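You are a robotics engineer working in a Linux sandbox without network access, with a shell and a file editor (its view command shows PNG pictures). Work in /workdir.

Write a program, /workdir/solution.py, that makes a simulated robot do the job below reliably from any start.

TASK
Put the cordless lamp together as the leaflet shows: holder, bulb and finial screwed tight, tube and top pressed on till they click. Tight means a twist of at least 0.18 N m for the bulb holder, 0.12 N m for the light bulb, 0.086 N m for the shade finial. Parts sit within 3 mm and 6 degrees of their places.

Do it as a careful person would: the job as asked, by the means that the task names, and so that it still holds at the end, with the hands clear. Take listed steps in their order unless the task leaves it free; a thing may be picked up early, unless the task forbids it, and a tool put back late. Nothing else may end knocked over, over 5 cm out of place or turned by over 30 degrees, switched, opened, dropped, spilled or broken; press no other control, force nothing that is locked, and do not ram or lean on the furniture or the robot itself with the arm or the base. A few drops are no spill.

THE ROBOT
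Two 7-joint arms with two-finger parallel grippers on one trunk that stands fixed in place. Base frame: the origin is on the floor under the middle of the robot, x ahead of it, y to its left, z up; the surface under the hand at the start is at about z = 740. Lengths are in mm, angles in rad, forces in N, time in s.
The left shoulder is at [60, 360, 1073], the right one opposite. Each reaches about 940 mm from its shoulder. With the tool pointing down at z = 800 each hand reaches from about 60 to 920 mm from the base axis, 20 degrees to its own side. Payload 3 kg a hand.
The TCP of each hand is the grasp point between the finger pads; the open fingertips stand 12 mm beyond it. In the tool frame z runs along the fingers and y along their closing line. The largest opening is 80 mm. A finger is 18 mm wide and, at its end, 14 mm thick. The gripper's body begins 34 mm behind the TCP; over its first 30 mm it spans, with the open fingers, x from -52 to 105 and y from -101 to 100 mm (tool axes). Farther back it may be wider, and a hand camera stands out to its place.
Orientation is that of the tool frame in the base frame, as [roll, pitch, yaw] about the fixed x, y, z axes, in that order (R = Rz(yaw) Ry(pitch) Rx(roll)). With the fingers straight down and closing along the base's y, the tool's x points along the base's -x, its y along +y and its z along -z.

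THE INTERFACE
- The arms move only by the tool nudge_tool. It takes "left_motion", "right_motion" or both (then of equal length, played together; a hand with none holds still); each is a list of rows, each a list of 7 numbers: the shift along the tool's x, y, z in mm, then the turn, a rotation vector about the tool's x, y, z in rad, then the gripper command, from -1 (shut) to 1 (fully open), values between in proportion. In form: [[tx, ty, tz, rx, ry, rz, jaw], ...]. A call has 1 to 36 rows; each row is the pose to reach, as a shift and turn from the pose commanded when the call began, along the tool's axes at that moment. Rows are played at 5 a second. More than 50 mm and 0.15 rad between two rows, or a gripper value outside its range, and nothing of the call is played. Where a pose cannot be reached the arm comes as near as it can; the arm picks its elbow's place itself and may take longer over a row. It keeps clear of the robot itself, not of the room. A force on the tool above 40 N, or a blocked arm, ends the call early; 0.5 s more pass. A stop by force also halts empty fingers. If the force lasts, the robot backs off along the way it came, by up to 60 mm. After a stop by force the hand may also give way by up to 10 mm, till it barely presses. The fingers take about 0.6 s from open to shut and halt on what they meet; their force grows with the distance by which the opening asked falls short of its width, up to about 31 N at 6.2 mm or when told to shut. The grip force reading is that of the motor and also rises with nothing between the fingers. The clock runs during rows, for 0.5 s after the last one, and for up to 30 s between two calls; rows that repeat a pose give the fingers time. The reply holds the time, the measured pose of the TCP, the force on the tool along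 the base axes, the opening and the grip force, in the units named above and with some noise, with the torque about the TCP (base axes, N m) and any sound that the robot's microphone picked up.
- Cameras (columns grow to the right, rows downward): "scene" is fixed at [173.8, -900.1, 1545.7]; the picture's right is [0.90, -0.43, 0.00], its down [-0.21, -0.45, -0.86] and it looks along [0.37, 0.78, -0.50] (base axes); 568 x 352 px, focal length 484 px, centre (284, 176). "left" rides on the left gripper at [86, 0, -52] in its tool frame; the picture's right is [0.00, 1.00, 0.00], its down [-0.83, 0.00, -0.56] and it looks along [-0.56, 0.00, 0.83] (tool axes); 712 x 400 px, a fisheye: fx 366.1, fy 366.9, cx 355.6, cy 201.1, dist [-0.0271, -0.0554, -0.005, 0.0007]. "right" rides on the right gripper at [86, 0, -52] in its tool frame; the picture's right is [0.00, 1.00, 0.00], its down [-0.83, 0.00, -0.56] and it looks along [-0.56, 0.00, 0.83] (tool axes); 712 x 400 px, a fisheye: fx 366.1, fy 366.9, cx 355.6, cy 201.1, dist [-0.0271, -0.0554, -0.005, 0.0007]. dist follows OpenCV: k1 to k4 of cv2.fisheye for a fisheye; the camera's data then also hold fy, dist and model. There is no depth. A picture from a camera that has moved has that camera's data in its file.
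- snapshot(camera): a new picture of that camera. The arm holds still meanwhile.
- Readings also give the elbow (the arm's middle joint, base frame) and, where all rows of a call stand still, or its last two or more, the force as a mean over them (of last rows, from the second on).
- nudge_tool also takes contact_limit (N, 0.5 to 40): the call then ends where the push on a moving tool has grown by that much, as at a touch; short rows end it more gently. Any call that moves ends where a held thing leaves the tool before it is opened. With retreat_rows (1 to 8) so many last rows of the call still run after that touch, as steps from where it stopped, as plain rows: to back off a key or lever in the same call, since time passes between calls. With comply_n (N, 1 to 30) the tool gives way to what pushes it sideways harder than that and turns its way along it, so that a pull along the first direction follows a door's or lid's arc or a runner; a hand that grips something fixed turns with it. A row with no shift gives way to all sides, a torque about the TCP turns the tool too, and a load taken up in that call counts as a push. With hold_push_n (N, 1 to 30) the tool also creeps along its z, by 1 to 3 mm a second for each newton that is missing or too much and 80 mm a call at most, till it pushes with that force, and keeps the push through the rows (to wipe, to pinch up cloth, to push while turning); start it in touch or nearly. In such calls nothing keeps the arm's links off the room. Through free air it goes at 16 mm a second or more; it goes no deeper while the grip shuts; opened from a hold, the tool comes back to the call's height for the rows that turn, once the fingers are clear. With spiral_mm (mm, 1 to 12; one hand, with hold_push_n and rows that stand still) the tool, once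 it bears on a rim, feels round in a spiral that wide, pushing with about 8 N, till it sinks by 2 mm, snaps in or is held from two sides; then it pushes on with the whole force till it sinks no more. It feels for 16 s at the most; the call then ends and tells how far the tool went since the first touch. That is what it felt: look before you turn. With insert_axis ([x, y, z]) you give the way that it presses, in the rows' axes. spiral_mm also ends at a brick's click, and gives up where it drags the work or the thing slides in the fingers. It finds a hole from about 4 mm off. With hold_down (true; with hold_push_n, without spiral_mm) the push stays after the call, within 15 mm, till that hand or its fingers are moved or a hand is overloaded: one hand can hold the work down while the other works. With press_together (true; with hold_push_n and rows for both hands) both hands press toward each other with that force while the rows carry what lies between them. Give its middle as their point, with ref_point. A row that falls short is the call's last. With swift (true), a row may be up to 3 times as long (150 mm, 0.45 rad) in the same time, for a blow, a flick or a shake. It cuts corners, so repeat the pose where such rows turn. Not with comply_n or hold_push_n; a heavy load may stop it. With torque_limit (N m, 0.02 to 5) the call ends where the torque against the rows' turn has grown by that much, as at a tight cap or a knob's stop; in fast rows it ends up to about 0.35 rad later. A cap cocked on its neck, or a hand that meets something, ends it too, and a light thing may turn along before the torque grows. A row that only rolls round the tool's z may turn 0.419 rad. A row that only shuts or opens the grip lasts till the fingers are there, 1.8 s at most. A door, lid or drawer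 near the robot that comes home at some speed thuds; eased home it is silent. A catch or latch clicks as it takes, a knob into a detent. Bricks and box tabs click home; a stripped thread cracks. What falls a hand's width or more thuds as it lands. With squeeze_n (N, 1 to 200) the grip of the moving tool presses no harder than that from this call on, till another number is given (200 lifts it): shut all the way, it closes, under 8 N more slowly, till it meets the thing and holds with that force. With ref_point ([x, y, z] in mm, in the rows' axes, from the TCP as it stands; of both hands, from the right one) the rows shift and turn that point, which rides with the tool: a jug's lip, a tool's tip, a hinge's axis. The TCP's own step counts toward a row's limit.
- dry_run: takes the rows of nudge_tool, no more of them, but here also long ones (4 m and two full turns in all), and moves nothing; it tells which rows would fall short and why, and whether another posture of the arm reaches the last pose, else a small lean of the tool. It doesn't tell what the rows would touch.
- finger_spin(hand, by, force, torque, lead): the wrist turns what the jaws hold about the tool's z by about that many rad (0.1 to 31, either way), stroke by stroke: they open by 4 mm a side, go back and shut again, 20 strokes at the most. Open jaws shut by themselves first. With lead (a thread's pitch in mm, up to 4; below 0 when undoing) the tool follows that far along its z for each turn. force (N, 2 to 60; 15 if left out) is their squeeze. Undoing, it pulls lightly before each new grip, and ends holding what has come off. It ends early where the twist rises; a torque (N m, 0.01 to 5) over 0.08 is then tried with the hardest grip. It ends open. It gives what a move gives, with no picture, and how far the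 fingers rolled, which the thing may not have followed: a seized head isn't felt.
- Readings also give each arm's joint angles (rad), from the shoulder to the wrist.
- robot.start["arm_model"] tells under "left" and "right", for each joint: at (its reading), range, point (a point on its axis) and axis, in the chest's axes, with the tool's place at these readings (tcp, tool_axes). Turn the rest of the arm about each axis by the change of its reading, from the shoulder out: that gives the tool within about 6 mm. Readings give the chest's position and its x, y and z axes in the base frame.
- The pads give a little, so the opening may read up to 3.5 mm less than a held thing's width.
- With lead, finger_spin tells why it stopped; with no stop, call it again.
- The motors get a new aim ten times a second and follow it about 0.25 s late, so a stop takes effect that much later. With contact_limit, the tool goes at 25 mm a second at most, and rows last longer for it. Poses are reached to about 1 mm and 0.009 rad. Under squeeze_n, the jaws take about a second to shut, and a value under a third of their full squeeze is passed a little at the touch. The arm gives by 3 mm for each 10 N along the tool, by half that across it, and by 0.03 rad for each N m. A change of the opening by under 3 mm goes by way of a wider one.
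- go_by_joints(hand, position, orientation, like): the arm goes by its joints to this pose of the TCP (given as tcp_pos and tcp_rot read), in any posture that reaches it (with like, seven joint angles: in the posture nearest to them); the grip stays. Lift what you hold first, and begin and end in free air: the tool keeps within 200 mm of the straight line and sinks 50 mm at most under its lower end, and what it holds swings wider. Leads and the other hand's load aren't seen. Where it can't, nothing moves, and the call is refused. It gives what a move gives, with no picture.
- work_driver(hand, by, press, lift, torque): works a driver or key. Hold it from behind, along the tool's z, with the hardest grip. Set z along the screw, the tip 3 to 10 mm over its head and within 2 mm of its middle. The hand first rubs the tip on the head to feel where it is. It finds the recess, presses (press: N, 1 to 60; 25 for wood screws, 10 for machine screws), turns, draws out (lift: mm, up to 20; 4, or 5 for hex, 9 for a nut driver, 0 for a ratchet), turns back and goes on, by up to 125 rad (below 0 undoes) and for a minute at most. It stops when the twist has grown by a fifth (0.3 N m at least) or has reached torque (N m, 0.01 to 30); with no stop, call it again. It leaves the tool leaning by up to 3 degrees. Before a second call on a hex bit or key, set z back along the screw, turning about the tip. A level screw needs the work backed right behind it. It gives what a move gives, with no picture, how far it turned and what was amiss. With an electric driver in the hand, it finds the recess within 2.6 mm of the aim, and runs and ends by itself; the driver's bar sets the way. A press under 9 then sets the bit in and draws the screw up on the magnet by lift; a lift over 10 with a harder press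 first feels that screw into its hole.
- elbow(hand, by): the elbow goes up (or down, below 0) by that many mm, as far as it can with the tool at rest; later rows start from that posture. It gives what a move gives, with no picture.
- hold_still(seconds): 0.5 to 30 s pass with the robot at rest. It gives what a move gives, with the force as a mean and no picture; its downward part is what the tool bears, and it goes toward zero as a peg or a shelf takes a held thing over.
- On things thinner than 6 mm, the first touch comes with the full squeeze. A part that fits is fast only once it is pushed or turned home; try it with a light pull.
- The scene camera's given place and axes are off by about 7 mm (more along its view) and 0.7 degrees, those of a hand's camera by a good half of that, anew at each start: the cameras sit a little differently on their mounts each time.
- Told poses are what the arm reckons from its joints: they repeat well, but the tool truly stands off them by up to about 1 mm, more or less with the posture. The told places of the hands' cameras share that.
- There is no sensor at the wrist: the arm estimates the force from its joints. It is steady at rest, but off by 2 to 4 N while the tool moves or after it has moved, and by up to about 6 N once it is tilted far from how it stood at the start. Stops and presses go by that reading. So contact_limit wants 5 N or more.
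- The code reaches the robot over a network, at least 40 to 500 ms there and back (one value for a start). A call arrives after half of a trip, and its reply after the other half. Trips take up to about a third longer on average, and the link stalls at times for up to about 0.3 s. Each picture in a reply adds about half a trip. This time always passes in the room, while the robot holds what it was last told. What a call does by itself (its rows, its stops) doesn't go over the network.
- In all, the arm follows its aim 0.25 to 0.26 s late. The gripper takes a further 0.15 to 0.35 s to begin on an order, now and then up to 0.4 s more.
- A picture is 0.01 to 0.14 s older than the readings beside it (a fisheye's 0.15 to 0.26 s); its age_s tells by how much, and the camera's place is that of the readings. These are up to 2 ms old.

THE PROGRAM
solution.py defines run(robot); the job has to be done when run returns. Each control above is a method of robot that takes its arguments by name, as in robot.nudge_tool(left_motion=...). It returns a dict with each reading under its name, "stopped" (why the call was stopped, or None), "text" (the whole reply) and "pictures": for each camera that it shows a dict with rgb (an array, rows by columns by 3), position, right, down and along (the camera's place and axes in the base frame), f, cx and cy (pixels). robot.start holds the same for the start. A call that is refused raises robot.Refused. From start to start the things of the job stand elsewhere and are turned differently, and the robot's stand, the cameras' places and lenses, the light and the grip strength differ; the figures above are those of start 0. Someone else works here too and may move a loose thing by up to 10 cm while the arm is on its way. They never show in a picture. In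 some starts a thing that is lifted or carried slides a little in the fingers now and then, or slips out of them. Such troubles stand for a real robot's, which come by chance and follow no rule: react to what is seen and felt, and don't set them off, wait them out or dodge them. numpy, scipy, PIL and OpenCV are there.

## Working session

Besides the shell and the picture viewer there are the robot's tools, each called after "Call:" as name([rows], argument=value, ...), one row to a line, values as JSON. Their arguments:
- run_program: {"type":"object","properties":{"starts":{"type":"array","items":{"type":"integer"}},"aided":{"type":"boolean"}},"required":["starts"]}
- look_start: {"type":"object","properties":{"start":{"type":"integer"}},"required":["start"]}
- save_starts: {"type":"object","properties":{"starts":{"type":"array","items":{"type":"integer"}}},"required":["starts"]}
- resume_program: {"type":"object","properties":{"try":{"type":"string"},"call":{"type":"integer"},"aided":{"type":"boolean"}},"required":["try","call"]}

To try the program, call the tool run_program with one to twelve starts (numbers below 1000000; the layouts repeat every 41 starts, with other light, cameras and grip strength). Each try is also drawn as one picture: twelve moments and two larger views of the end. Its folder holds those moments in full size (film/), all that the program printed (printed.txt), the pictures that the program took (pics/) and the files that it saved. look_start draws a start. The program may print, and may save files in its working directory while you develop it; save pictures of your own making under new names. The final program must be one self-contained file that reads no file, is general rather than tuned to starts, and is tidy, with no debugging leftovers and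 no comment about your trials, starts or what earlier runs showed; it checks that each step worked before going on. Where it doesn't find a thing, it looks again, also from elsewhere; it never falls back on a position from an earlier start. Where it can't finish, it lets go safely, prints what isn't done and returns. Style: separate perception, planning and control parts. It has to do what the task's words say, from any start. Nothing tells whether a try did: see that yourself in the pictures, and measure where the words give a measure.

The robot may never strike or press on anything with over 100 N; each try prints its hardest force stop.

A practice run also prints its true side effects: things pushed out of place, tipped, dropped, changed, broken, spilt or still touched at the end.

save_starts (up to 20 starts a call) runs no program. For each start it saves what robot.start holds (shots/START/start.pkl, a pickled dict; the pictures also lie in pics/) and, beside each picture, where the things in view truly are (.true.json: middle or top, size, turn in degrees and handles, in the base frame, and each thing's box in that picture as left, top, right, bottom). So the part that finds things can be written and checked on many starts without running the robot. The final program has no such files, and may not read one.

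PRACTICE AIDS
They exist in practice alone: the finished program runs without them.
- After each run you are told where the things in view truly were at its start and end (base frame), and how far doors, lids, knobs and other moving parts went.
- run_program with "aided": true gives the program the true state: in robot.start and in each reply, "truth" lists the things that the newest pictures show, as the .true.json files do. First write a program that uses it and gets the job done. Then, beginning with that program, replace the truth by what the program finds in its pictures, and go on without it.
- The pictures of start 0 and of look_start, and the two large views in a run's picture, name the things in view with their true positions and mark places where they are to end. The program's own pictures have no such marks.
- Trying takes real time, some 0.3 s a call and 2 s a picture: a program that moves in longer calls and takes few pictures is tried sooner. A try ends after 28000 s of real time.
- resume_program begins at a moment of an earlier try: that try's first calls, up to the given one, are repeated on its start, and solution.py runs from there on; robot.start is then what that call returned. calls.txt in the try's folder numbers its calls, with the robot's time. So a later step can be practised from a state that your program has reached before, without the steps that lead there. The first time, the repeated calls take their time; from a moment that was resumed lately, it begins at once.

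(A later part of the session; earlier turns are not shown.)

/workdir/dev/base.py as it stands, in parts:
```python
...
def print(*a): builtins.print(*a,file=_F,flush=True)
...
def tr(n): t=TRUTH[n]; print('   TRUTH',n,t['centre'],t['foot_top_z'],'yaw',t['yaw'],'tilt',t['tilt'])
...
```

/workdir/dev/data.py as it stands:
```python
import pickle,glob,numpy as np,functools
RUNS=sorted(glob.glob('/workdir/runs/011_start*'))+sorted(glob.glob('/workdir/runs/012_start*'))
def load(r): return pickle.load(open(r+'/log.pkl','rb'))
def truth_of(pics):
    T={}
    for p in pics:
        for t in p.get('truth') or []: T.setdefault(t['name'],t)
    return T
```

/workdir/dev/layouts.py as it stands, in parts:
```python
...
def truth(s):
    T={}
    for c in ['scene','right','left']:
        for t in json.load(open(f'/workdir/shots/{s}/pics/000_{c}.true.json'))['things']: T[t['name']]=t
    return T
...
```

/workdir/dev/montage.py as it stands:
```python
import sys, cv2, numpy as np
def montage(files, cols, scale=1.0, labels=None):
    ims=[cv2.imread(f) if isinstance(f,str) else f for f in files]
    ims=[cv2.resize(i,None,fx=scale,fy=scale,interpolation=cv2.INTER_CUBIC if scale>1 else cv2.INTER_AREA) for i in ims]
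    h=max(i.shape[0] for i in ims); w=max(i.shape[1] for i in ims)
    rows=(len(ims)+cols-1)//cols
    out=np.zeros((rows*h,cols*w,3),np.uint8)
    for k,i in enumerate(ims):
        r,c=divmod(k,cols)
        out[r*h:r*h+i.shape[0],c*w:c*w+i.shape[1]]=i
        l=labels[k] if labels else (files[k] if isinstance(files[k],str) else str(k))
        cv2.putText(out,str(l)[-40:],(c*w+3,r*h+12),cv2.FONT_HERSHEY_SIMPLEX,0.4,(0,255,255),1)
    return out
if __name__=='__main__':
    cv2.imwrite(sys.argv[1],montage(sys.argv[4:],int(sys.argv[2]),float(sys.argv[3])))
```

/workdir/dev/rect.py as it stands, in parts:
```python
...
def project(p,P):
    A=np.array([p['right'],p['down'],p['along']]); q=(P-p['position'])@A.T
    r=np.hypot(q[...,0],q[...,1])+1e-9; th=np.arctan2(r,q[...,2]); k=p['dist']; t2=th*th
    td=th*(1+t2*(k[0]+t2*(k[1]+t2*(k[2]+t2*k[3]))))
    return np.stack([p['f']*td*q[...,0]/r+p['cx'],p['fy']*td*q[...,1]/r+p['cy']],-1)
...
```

View /workdir/view/a.png

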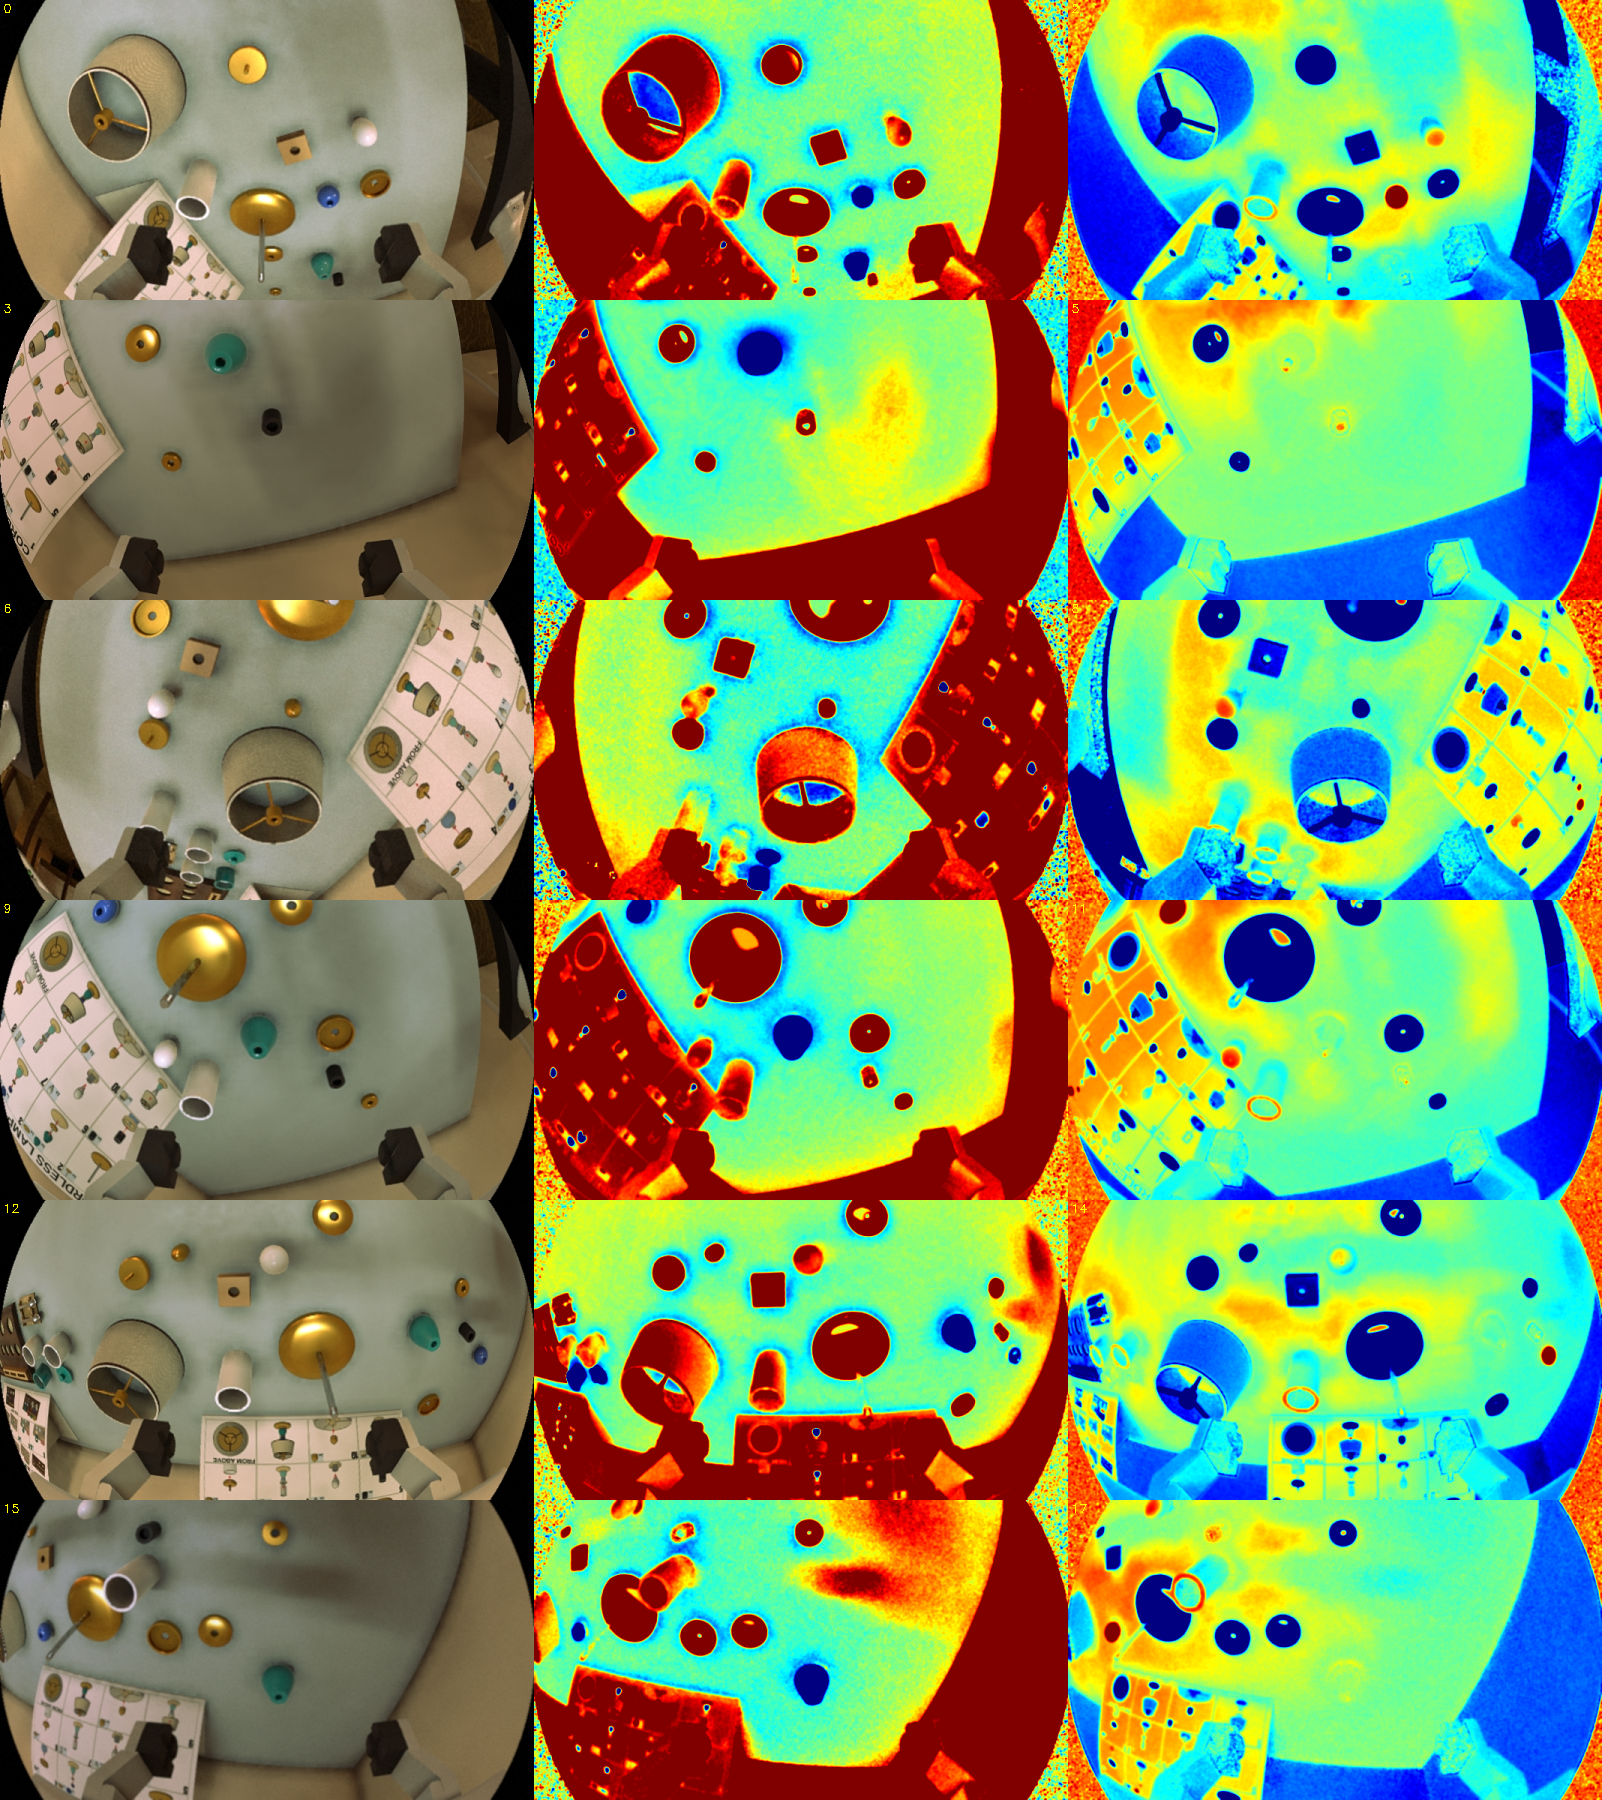

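```bash
cd /workdir; cat > src/a_parts.py <<'E'
"""Puts the cordless lamp together with two arms and their hand cameras.

Lengths are in mm, angles in rad, places in the robot's base frame. The file has four parts:
the catalogue of the lamp's parts, perception, planning and control.
"""
import itertools
from dataclasses import dataclass, field

import cv2
import numpy as np
from scipy import ndimage, optimize
from scipy.spatial.transform import Rotation

TABLE = 740.0
UP = np.array([0.0, 0.0, 1.0])
SIDES = ("left", "right")


def unit(v):
    return v / (np.linalg.norm(v, axis=-1, keepdims=True) + 1e-12)


def turned(vector):
    return Rotation.from_rotvec(vector).as_matrix()


def frame_about(axis):
    """Three orthonormal rows, the last of which is the axis."""
    first = unit(np.cross([0.0, 1.0, 0.0] if abs(axis[1]) < 0.9 else [1.0, 0.0, 0.0], axis))
    return np.array([first, np.cross(axis, first), axis])


def wrapped(angle):
    return (angle + np.pi) % (2 * np.pi) - np.pi


def ramp(value, zero_at, one_at):
    return np.clip((value - zero_at) / (one_at - zero_at), 0.0, 1.0)


# ======================================================================================
# The lamp's parts
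# ======================================================================================

@dataclass(eq=False)
class Part:
    """A body of revolution. Heights count from its underside, along its axis."""
    name: str
    colour: str
    solids: list            # convex pieces from the bottom up, each a list of (radius, height)
    rims: list              # visible circles inside the outline: (radius, height, +1 top or -1 underside)
    seat: float = 0.0       # height of its underside over the table in the finished lamp
    grip: float = 0.0       # height at which it is gripped
    width: float = 0.0      # what the gripper reads when it holds it there

    def __post_init__(self):
        self.solids = [np.array(solid, float) for solid in self.solids]
        self.profile = np.vstack(self.solids)
        self.radius, self.height = self.profile.max(axis=0)


FOOT = Part("lamp foot", "brass",
            [[(62, 0), (62, 6), (55, 12), (40, 18), (20, 22)], [(5, 22), (5, 152.5)]], [])
SEAT = Part("seat disc", "brass", [[(26.5, 0), (26.5, 6), (22, 10), (12, 13)]],
            [(6, 13, 1), (6, 0, -1)], seat=22, grip=14, width=52)
VASE = Part("pear vase", "teal", [[(20, 0), (26, 7), (28.3, 17), (26.5, 30), (21, 45), (14, 58)]],
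            [(6, 58, 1), (6, 0, -1)], seat=35, grip=25, width=55.5)
RING = Part("spacer ring", "brass", [[(16.5, 0), (16.5, 11)]],
            [(6, 11, 1), (6, 0, -1)], seat=93, grip=14, width=32.4)
BEAD = Part("round bead", "blue", [[(11, 0), (17, 5), (20, 11), (20.7, 17), (20, 23), (17, 29), (11, 34)]],
            [(6, 34, 1), (6, 0, -1)], seat=104, grip=17, width=40)
DISH = Part("gallery dish", "brass", [[(29.4, 0), (29.4, 14)]],
            [(25.5, 14, 1), (6, 4, 1), (6, 0, -1)], seat=138, grip=14, width=58)
HOLDER = Part("bulb holder", "black", [[(14, 0), (14, 32)]],
              [(7, 32, 1), (5, 0, -1)], seat=142, grip=26, width=27)
BULB = Part("light bulb", "white",
            [[(6.5, 0), (6.5, 12)], [(10, 12), (14, 23), (16.7, 35), (16.7, 43), (14, 52), (9, 58), (1, 61)]],
            [], seat=161.3, grip=42, width=33)
TUBE = Part("opal tube", "white", [[(25, 0), (25, 90)]],
            [(21.5, 90, 1), (21.5, 0, -1)], seat=142, grip=75, width=49.2)
TOP = Part("studded top", "brass", [[(20.7, 0), (20.7, 7)], [(26, 7), (26, 17)], [(3, 17), (3, 44)]],
           [], seat=225, grip=15, width=50.6)
SHADE = Part("lamp shade", "beige", [[(85, 0), (65, 100)], [(11, 92), (11, 108)]],
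             [(65, 100, 1), (3.5, 108, 1)], seat=152, grip=110, width=21)
FINIAL = Part("shade finial", "brass", [[(11.7, 0), (11.7, 14), (9.5, 21), (5, 26.5), (1, 28)]],
              [(3, 0, -1)], seat=260, grip=18, width=23)
ORDER = (SEAT, VASE, RING, BEAD, DISH, HOLDER, BULB, TUBE, TOP, SHADE, FINIAL)


@dataclass
class Pose:
    """Where a part is: the middle of its underside, and its axis."""
    base: np.ndarray
    axis: np.ndarray = field(default_factory=UP.copy)

    def at(self, height):
        return self.base + height * self.axis

    @property
    def lean(self):
        return float(np.arccos(np.clip(self.axis[2], -1.0, 1.0)))


def standing(xy, height=0.0):
    return Pose(np.array([xy[0], xy[1], TABLE + height]))
E
cat > src/b_percep.py <<'E'


# ======================================================================================
# Perception
# ======================================================================================

class Lens:
    """What is learnt about one hand's camera: its error on the mount, and the table's tint."""

    def __init__(self):
        self.mount = np.zeros(6)        # shift and turn, in the camera's axes
        self.tint = None
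        self.sightings = []


class Picture:
    """A fisheye picture with its colour and edge measures."""

    def __init__(self, data, lens, tcp, tool_axes, opening):
        self.lens, self.data = lens, data
        self.tcp, self.tool_axes = tcp, tool_axes
        self.told = np.array(data["position"], float), np.array([data["right"], data["down"], data["along"]], float)
        self.colour = self._colour_against_table(data["rgb"])
        self.edges = self._edge_tensor()
        self.usable = self._usable(opening)

    def _colour_against_table(self, rgb):
        """Log brightness, redness and blueness, each nought on the table."""
        red, green, blue = cv2.split(np.log(cv2.GaussianBlur(rgb.astype(np.float32), (0, 0), 0.8) + 8))
        colour = np.dstack([green, red - green, blue - green])
        rows, columns = green.shape
        usual = np.median(colour[rows // 12:rows * 2 // 3:3, columns // 5:-columns // 5:3], axis=(0, 1))
        if self.lens.tint is None:
            self.lens.tint = usual[1:]
        return colour - np.array([usual[0], *self.lens.tint], np.float32)

    def _edge_tensor(self):
        weighted = self.colour * np.array([1.0, 3.0, 1.2], np.float32)
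        dx, dy = (cv2.Sobel(weighted, -1, *order, scale=0.125) for order in ((1, 0), (0, 1)))
        return np.dstack([(dx * dx - dy * dy).sum(axis=2), (2 * dx * dy).sum(axis=2)])

    def _usable(self, opening):
        """1 where neither the lens's rim nor a finger is seen."""
        mask = np.zeros(self.colour.shape[:2], np.uint8)
        cv2.circle(mask, (round(self.data["cx"]), round(self.data["cy"])), round(0.93 * self.data["f"]), 1, -1)
        mask[:2], mask[-2:] = 0, 0
        for side in (-1, 1):
            corners = [(x, side * (opening / 2 + y), z) for x in (-11, 11)
                       for y, z in ((0, 13), (17, 13), (0, -34), (42, -34))]
            outline = cv2.convexHull(self.pixels(self.tcp + np.array(corners) @ self.tool_axes.T).astype(np.int32))
            cv2.fillPoly(mask, [outline], 0)
            cv2.polylines(mask, [outline], True, 0, 9)
        return mask

    @property
    def eye(self):
        return mounted(self.told, self.lens.mount)[0]

    def in_camera(self, points):
        eye, axes = mounted(self.told, self.lens.mount)
        return (points - eye) @ axes.T

    def pixels(self, points):
        x, y, z = np.moveaxis(self.in_camera(points), -1, 0)
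        off_axis = np.hypot(x, y) + 1e-9
        angle = np.minimum(np.arctan2(off_axis, z), 1.3)
        scale = angle * np.polyval([*self.data["dist"][::-1], 1.0], angle * angle) / off_axis
        return np.stack([self.data["f"] * scale * x + self.data["cx"],
                         self.data["fy"] * scale * y + self.data["cy"]], axis=-1)

    def likeness(self, name, colour=None):
        """How far each pixel looks like a material, from 0 to 1."""
        bright, red, blue = np.moveaxis(self.colour if colour is None else colour, -1, 0)
        if name == "brass":
            return np.maximum(ramp(blue, -0.4, -0.65) * ramp(red, -0.1, 0.0), 0.7 * ramp(bright, 0.3, 0.45))
        if name == "teal":
            return ramp(red, -0.2, -0.4)
        if name == "blue":
            return ramp(blue, 0.22, 0.4) * ramp(red, 0.1, 0.0)
        if name == "black":
            return ramp(bright, -0.6, -0.95) * ramp(abs(blue), 0.4, 0.25) * ramp(red, -0.2, -0.1)
        if name == "white":
            return np.maximum(ramp(red, 0.02, 0.05), ramp(bright, 0.2, 0.3)) * ramp(blue, -0.3, -0.2)
        if name == "beige":
            return ramp(red, 0.02, 0.06) * ramp(blue, -0.06, -0.15) * ramp(blue, -0.7, -0.5)
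        return ramp(red, 0.055, 0.035) * ramp(red, -0.2, -0.12) * ramp(abs(blue), 0.28, 0.2) * ramp(bright, -0.9, -0.7)


def mounted(told, mount):
    """A camera's place and axes, from the told ones and the error of its mount."""
    position, axes = told
    return position + mount[:3] @ axes, cv2.Rodrigues(mount[3:])[0] @ axes


def sample(image, pixels):
    """The image's values at an array of pixels that has two dimensions."""
    return cv2.remap(image, pixels.astype(np.float32), None, cv2.INTER_LINEAR)


# ---- outlines ------------------------------------------------------------------------

CIRCLE = np.array([(np.cos(a), np.sin(a), 0.0) for a in np.linspace(0, 2 * np.pi, 64, endpoint=False)])


def surface_points(profile):
    """Points on the circles of a profile, in the part's own axes."""
    return (profile[:, 0, None, None] * CIRCLE + profile[:, 1, None, None] * UP).reshape(-1, 3)


def contour(part, pose, eye, spacing):
    """The lines of a part as seen from the eye, a point every `spacing` rad of view.

    Gives the points and their tangents, and for each whether it lies on the outer outline.
    """
    axes = frame_about(pose.axis)
    view = frame_about(unit(pose.at(part.height / 2) - eye))
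    eye_height = (eye - pose.base) @ pose.axis

    def flat(points):
        seen = (points - eye) @ view.T
        return (seen[:, :2] / np.maximum(seen[:, 2:], 1.0)).astype(np.float32)

    def loop_round(local):
        points = pose.base + local @ axes
        corners = points[cv2.convexHull(flat(points), returnPoints=False)[:, 0]]
        corners = np.vstack([corners, corners[:1]])
        run = np.r_[0, np.cumsum(np.linalg.norm(np.diff(unit(corners - eye), axis=0), axis=1))]
        stations = np.linspace(0, run[-1], max(8, int(run[-1] / spacing)), endpoint=False)
        ahead, behind = (np.column_stack([np.interp(stations + step, run, c, period=run[-1]) for c in corners.T])
                         for step in (spacing / 4, -spacing / 4))
        return (ahead + behind) / 2, unit(ahead - behind), flat(corners)

    def within(points, border):
        sides, to_points = np.diff(border, axis=0), flat(points)[:, None] - border[:-1]
        return (sides[:, 0] * to_points[..., 1] - sides[:, 1] * to_points[..., 0] >= 0).all(axis=1)

    loops = [loop_round(surface_points(solid)) for solid in part.solids]
    lines = []
    for i, (points, tangents, _) in enumerate(loops):
        shown, outer = np.ones(len(points), bool), np.ones(len(points), bool)
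        for j, (_, _, border) in enumerate(loops):
            if j != i:
                overlaps = within(points, border)
                outer &= ~overlaps
                if (j > i) == (eye_height > part.solids[max(i, j)][0, 1]):
                    shown &= ~overlaps
        lines.append((points[shown], tangents[shown], outer[shown]))
    for radius, height, face in part.rims:
        if face * (eye_height - height) > 0.35 * np.linalg.norm(eye - pose.base):
            points, tangents, _ = loop_round(surface_points(np.array([[radius, height]], float)))
            lines.append((points, tangents, np.zeros(len(points), bool)))
    return (np.concatenate(column) for column in zip(*lines))


class Trace:
    """A part's contour laid over a picture, with the picture's edges across it."""
    STEP = 0.5

    def __init__(self, picture, part, pose):
        self.picture, self.part, self.pose = picture, part, pose
        size = (part.radius + part.height / 2) / np.linalg.norm(pose.at(part.height / 2) - picture.eye)
        points, tangents, outer = contour(part, pose, picture.eye, np.clip(size / 12, 0.006, 0.014))
        pixels = picture.pixels(points)
        tangents = unit(picture.pixels(points + 0.2 * tangents) - pixels)
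        seen = sample(picture.usable, pixels[None])[0] > 0
        self.share = seen.mean()
        self.points, self.pixels, self.outer = points[seen], pixels[seen], outer[seen]
        self.normals = tangents[seen, ::-1] * [1, -1]

    def shift_by(self, pose):
        """How far each point moves across the contour when the part takes another pose."""
        swing = turned(np.cross(self.pose.axis, pose.axis))
        moved = pose.base + (self.points - self.pose.base) @ swing.T
        return ((self.picture.pixels(moved) - self.pixels) * self.normals).sum(axis=1)

    def edges_within(self, reach):
        """Offsets across the contour, and for each point and offset the strength of an edge that peaks there."""
        steps = int(reach / self.STEP) + 2
        offsets = np.arange(-steps, steps + 1) * self.STEP
        across = self.pixels[:, None] + offsets[:, None] * self.normals[:, None]
        along = self.normals[:, None, ::-1] * [1, -1]
        tensor = sum(sample(self.picture.edges, across + k * along) for k in (-1, 0, 1)) / 3
        nx, ny = self.normals.T[..., None]
        energy = tensor[..., 0] * (nx * nx - ny * ny) + tensor[..., 1] * 2 * nx * ny
        strength = ndimage.gaussian_filter1d(np.sqrt(np.maximum(energy, 0)), 1.0, axis=1)
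        peaks = strength >= ndimage.maximum_filter1d(strength, 5, axis=1)
        peaks[:, [0, -1]] = False
        return offsets, peaks * strength ** 2 / (strength ** 2 + 0.03 ** 2)

    def nearest_edges(self, reach=2.5):
        offsets, strength = self.edges_within(reach)
        best = (strength * np.exp(-0.5 * (offsets / (0.6 * reach)) ** 2)).argmax(axis=1)
        return offsets[best], strength[np.arange(len(best)), best]

    def support(self):
        """How well the picture bears out the contour, from 0 to 1."""
        offset, strength = self.nearest_edges()
        return float(np.mean(strength * np.exp(-0.5 * (offset / 1.2) ** 2)))

    def stands_out(self):
        """How far the part's colour lies just inside the outline, and not just outside it."""
        pixels, normals = self.pixels[self.outer], self.normals[self.outer]
        if not len(pixels):
            return 0.0
        inside, outside = (self.picture.likeness(self.part.colour, sample(self.picture.colour, (pixels + k * normals)[None]))
                           for k in (-3, 3))
        return float(inside.mean() * (1 - 0.7 * outside.mean()))


def fit(pictures, part, pose_of, spans):
    """Lays a part's contour on the pictures' edges.

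    pose_of turns a few numbers into a pose; each is searched within its span about nought.
    Gives the best numbers and the traces there, or None if too little of the part is in view.
    """
    spans = np.array(spans, float)
    values = np.zeros(len(spans))
    for attempt in range(5):
        traces = [Trace(picture, part, pose_of(values)) for picture in pictures]
        traces = [trace for trace in traces if trace.share > 0.3]
        if not traces:
            return None
        if attempt == 4:
            return values, traces
        slopes = np.vstack([np.column_stack([100 * trace.shift_by(pose_of(values + step)) for step in np.diag(spans) / 100])
                            for trace in traces])
        if attempt < 2:
            values = values + spans * _best_on_grid(traces, slopes, 0.3 ** attempt)
        else:
            offset, strength = np.hstack([trace.nearest_edges() for trace in traces])
            weight = strength / (1 + (offset / 1.2) ** 2)
            normal = slopes.T @ (weight[:, None] * slopes) + 4 * np.eye(len(spans))
            values = values + spans * np.linalg.solve(normal, slopes.T @ (weight * offset) - 4 * values / spans)


def _best_on_grid(traces, slopes, share):
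    """The step, as a share of the spans, that brings most contour points onto edges."""
    swings = share * np.percentile(abs(slopes), 90, axis=0)
    counts = np.clip(np.ceil(swings), 1, 30 if len(swings) < 3 else 9).astype(int)
    grid = np.array(list(itertools.product(*(np.linspace(-share, share, 2 * n + 1) for n in counts))))
    found = [trace.edges_within(swings.sum() + 3) for trace in traces]
    offsets, strength = found[0][0], np.vstack([edges for _, edges in found])
    blur = max(1.0, 0.7 * (swings / counts).max()) / Trace.STEP
    taper = np.arange(-int(2 * blur), int(2 * blur) + 1)
    nearness = ndimage.grey_dilation(strength, structure=np.exp(-0.5 * (taper / blur) ** 2)[None] - 1)
    index = np.clip(np.rint((grid @ slopes.T - offsets[0]) / Trace.STEP).astype(int), 0, len(offsets) - 1)
    score = nearness[np.arange(len(slopes)), index].mean(axis=1)
    return grid[np.argmax(score - 0.02 * (grid ** 2).sum(axis=1) / share ** 2)]
E
cat > dev/core.py <<'E'
import sys,glob
sys.path.insert(0,'/workdir/dev')
from data import *
from montage import montage
for _f in sorted(glob.glob('/workdir/src/[a-z]_*.py')): exec(compile(open(_f).read(),_f,'exec'))
np.set_printoptions(precision=2,suppress=True,linewidth=170)
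PARTS={p.name:p for p in (FOOT,)+ORDER}
def pic_of(p,lenses):
    s=p['state'];h=p['side']
    q=Picture(p,lenses[h],np.array(s[h+'_tcp_pos']),Rotation.from_euler('xyz',s[h+'_tcp_rot']).as_matrix(),s[h+'_gripper_width'])
    q.tag=p['tag'];q.side=h;q.truth={t['name']:t for t in p.get('truth') or []}
    return q
def overlay(tr,size=360,gamma=0.75,traces=None):
    pic=tr.picture; lo,hi=tr.pixels.min(0),tr.pixels.max(0); c=(lo+hi)/2; half=max(hi-lo)/2*1.15+6; k=size/(2*half)
    M=np.array([[k,0,size/2-k*c[0]],[0,k,size/2-k*c[1]]])
    im=cv2.warpAffine((255*(pic.data['rgb'][...,::-1]/255.)**gamma).astype('u1'),M,(size,size),flags=cv2.INTER_CUBIC)
    for t in traces or [tr]:
        for p,o in zip(t.pixels,t.outer):
            cv2.circle(im,tuple(np.rint((M[:,:2]@p+M[:,2])*8).astype(int)),8,(255,0,255) if o else (255,255,0),-1,cv2.LINE_AA,3)
    return im
def on_table(xy): return lambda v: standing(np.array(xy[:2])+v)
E
cat > dev/t1.py <<'E'
from core import *
import time
L=load(RUNS[int(sys.argv[1])]); lenses={s:Lens() for s in SIDES}
P=[pic_of(p,lenses) for p in L if p['tag']=='survey']; T=truth_of([p for p in L if p['tag']=='survey'])
ims=[];lab=[]
for n,part in PARTS.items():
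    res=[]
    for p in P:
        t0=time.time(); r=fit([p],part,on_table(T[n]['centre']),[10,10]); dt=time.time()-t0
        if r and r[1][0].share>0.8: res.append((np.linalg.norm(p.eye-T[n]['centre']),r,p.side,dt))
    res.sort(key=lambda r:r[0])
    for d,r,h,dt in res[:3]:
        t=r[1][0]; ims.append(overlay(t,300)); lab.append(f"{h[0]} {r[0]} {t.support():.2f} {t.stands_out():.2f} {dt*1000:.0f}ms")
cv2.imwrite('/workdir/view/a.png',montage(ims,6,1,lab))
E
python3 dev/t1.py 14
```

```text
(no output)
```

View /workdir/view/a.png

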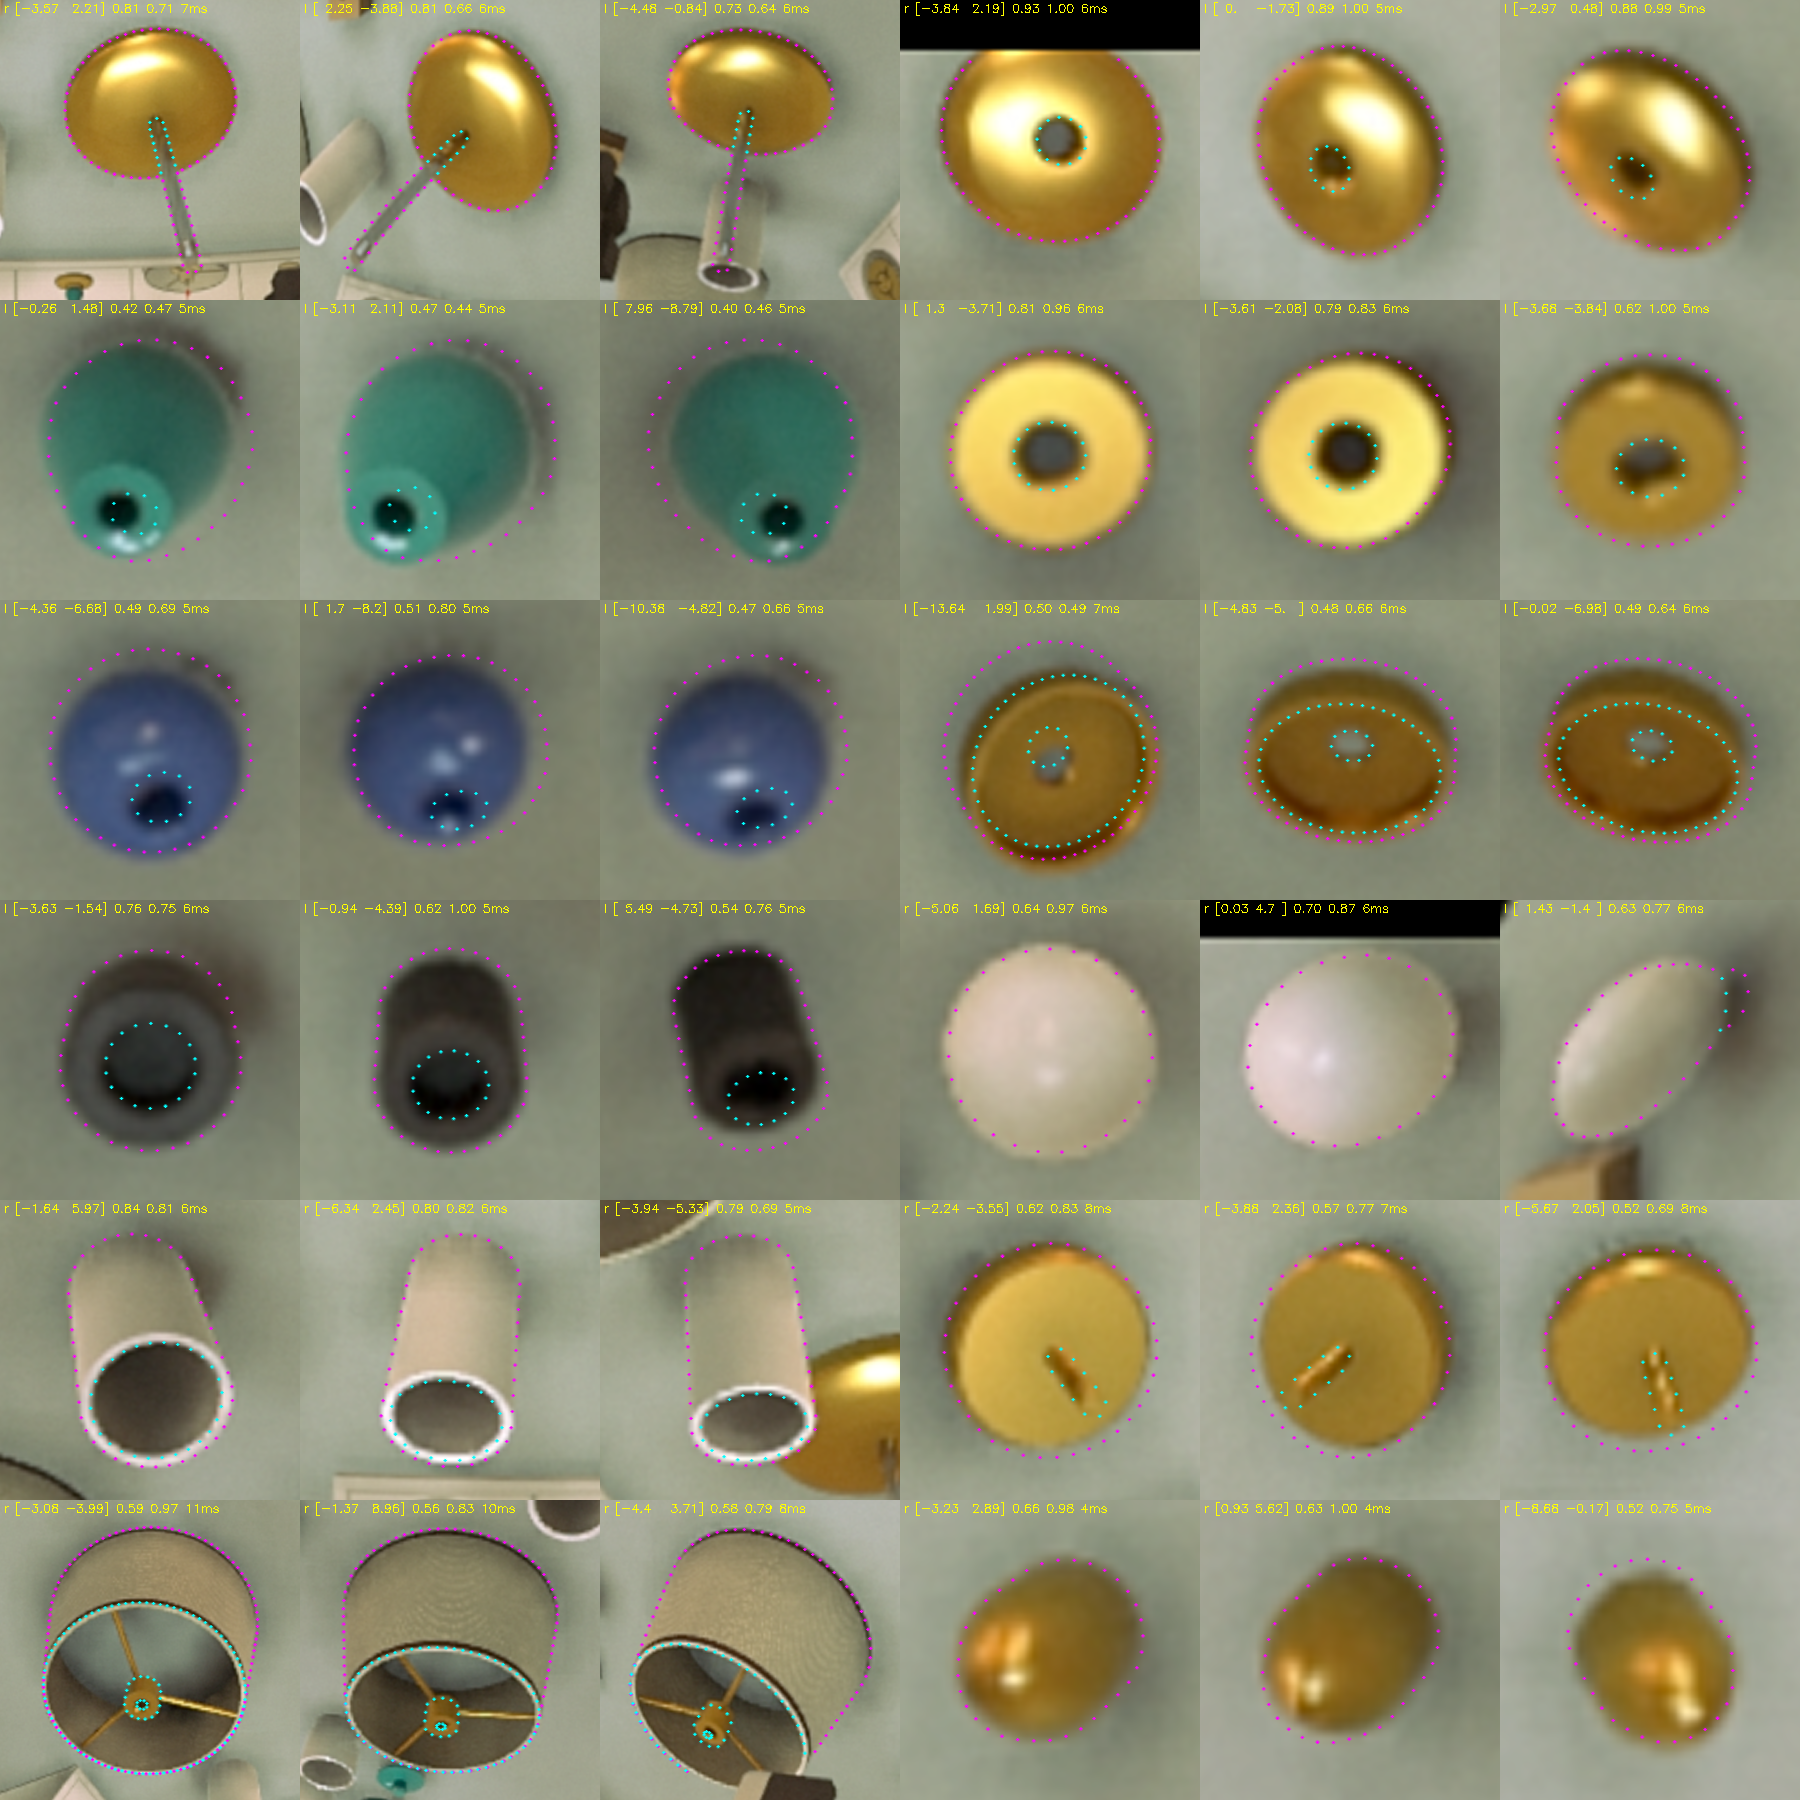

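```bash
cd /workdir; cat > dev/prof.py <<'E'
# calibrate each run against the truth, then refine the profiles on many views
from core import *
import copy
def calib_truth(P,T,lenses,names):
    for it in range(3):
        obs={s:[] for s in SIDES}
        for p in P:
            for n in names:
                t=p.truth.get(n) or T[n]
                if n in p.truth and (t['tilt']>0 or t['foot_top_z'][0]>740.5): continue
                if n not in p.truth and p.tag!='survey': continue
                r=fit([p],PARTS[n],on_table(t['centre']),[10,10] if it==0 else [3,3])
                if not r or r[1][0].share<0.8 or r[1][0].support()<0.55: continue
                tr=r[1][0]; h=tr.points[:,2].mean()-TABLE
                obs[p.side].append((p.told,unit(p.in_camera(tr.pose.at(h))),standing(t['centre']).at(h)))
        for s in SIDES:
            def res(m):
                out=[m/np.array([3,3,3,.006,.006,.006])]
                for told,ray,X in obs[s]:
                    e,A=mounted(told,m); q=A@(X-e); d=np.linalg.norm(q); out.append((q-ray*d)/np.hypot(0.6,0.0012*d))
                return np.concatenate(out)
            o=optimize.least_squares(res,lenses[s].mount,loss='soft_l1',x_scale=[1,1,1,.002,.002,.002]); lenses[s].mount=o.x
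    return lenses
if __name__=='__main__':
    out={}
    for r in RUNS:
        L=[p for p in load(r) if p['tag']=='survey' or p['tag'].endswith(('over','high'))]; lenses={s:Lens() for s in SIDES}
        P=[pic_of(p,lenses) for p in L]; T=truth_of([p for p in L if p['tag']=='survey'])
        calib_truth(P,T,lenses,sys.argv[1].split(',') if len(sys.argv)>1 else list(PARTS))
        out[r]=lenses; print(r[-12:],*[np.r_[l.mount[:3],np.degrees(l.mount[3:])] for l in lenses.values()])
    pickle.dump({r:{s:(l.mount,l.tint) for s,l in ls.items()} for r,ls in out.items()},open('/workdir/dev/mounts.pkl','wb'))
E
cat >> dev/core.py <<'E'
def lenses_for(r):
    M=pickle.load(open('/workdir/dev/mounts.pkl','rb'))[r]; out={}
    for s in SIDES: out[s]=Lens(); out[s].mount,out[s].tint=M[s]
    return out
E
cd dev; time python3 prof.py "lamp foot,seat disc,spacer ring,bulb holder,light bulb,opal tube,shade finial"
cat > t2.py <<'E'
from core import *
got={n:[] for n in PARTS}
for r in RUNS[int(sys.argv[1])::2]:
    lenses=lenses_for(r)
    for p in load(r):
        if p['tag'].endswith(' over') or p['tag'].endswith(' high'):
            n=p['tag'][:-5]
            if p['tag'].endswith(' high'): n='lamp foot'
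            if len(got[n])<2:
                q=pic_of(p,lenses)
                if n not in q.truth: continue
                t=Trace(q,PARTS[n],standing(q.truth[n]['centre']))
                if t.share>0.6: got[n].append(overlay(t,320,0.6))
cv2.imwrite('/workdir/view/a.png',montage(sum(got.values(),[]),6,1))
E
python3 t2.py 0
```

```text
s/011_start0 [ 0.63 -7.25  4.43 -0.31 -0.32  0.06] [ 0.68 -1.78  3.14 -0.2  -0.02 -0.21]
s/011_start1 [ 2.22 -4.33  4.81  0.41 -0.1   0.26] [-1.6   2.36  7.39  0.4   0.16 -0.01]
s/011_start2 [-1.94 -0.92  6.15  0.06 -0.39  0.03] [ 0.69 -0.12  1.96  0.13 -0.14  0.15]
s/011_start3 [-0.55 -0.76 -1.09  0.23 -0.27  0.15] [ 4.67 -6.25 -0.08  0.06 -0.29  0.29]
s/011_start4 [ 4.86 -0.26  7.64 -0.48 -0.01  0.28] [ 0.87 -4.46 -0.24 -0.31 -0.14 -0.05]
s/011_start5 [-1.   -2.24 -3.44 -0.17 -0.42 -0.2 ] [-1.91  0.42  3.49 -0.25  0.02  0.55]
s/011_start6 [ 2.33 -0.38 -0.84  0.27 -0.57  0.26] [-0.5   1.68  6.63 -0.22 -0.17  0.21]
s/011_start7 [ 6.49  1.19  1.5   0.24 -0.24  0.15] [ 0.16 -0.99 -0.05 -0.3  -0.22  0.08]
s/011_start8 [ 2.86  2.57  4.67  0.23  0.17 -0.18] [-1.04 -1.73  5.98  0.07 -0.09  0.2 ]
s/011_start9 [-0.12  1.49  1.67  0.44 -0.13 -0.27] [-0.85 -4.54  3.11  0.18 -0.17 -0.13]
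/012_start10 [ 2.41 -0.4   4.76 -0.12 -0.4   0.39] [ 1.84 -4.17 -0.98 -0.06  0.2  -0.22]
/012_start11 [ 1.68 -1.2  -2.87  0.07  0.16  0.42] [-0.45  0.24  5.73 -0.29  0.17 -0.46]
/012_start12 [-5.98  0.42  5.6   0.21 -0.17  0.11] [-0.46  1.04  5.81 -0.18  0.41 -0.54]
/012_start14 [ 1.32 -2.94 -8.23 -0.36 -0.15 -0.33] [ 2.88 -2.18  8.29  0.28  0.31 -0.23]
/012_start15 [ 1.07  1.28 -5.91  0.09 -0.52 -0.25] [-1.86  1.65  0.31  0.42  0.03 -0.1 ]
/012_start16 [-3.61  0.5   4.45  0.26 -0.36 -0.07] [ 0.69 -2.73 -4.64  0.26 -0.24  0.23]
/012_start17 [-0.81 -1.09  7.27  0.14 -0.32  0.02] [ 5.4   3.86 -4.94  0.49  0.06 -0.2 ]
/012_start18 [-3.11  2.51 -0.9  -0.3  -0.07 -0.34] [-3.61  2.58  7.06  0.11 -0.48 -0.18]
/012_start19 [-1.34  0.32 -0.88 -0.38 -0.16 -0.08] [-2.51  3.06  7.5   0.32 -0.48 -0.06]
/012_start41 [ 0.03  1.52  5.09 -0.2  -0.32 -0.01] [-0.65 -1.28  1.64  0.26 -0.12  0.1 ]
/012_start42 [-0.51 -0.55 -2.41 -0.27  0.08  0.22] [ -0.63  -3.06 -13.25  -0.14   0.4    0.21]
/012_start43 [-3.17 -0.13 -6.43 -0.11 -0.06  0.46] [-4.07 -0.47 -0.33  0.09  0.45  0.22]
real	0m33.943s
user	0m35.708s
sys	0m0.737s
```

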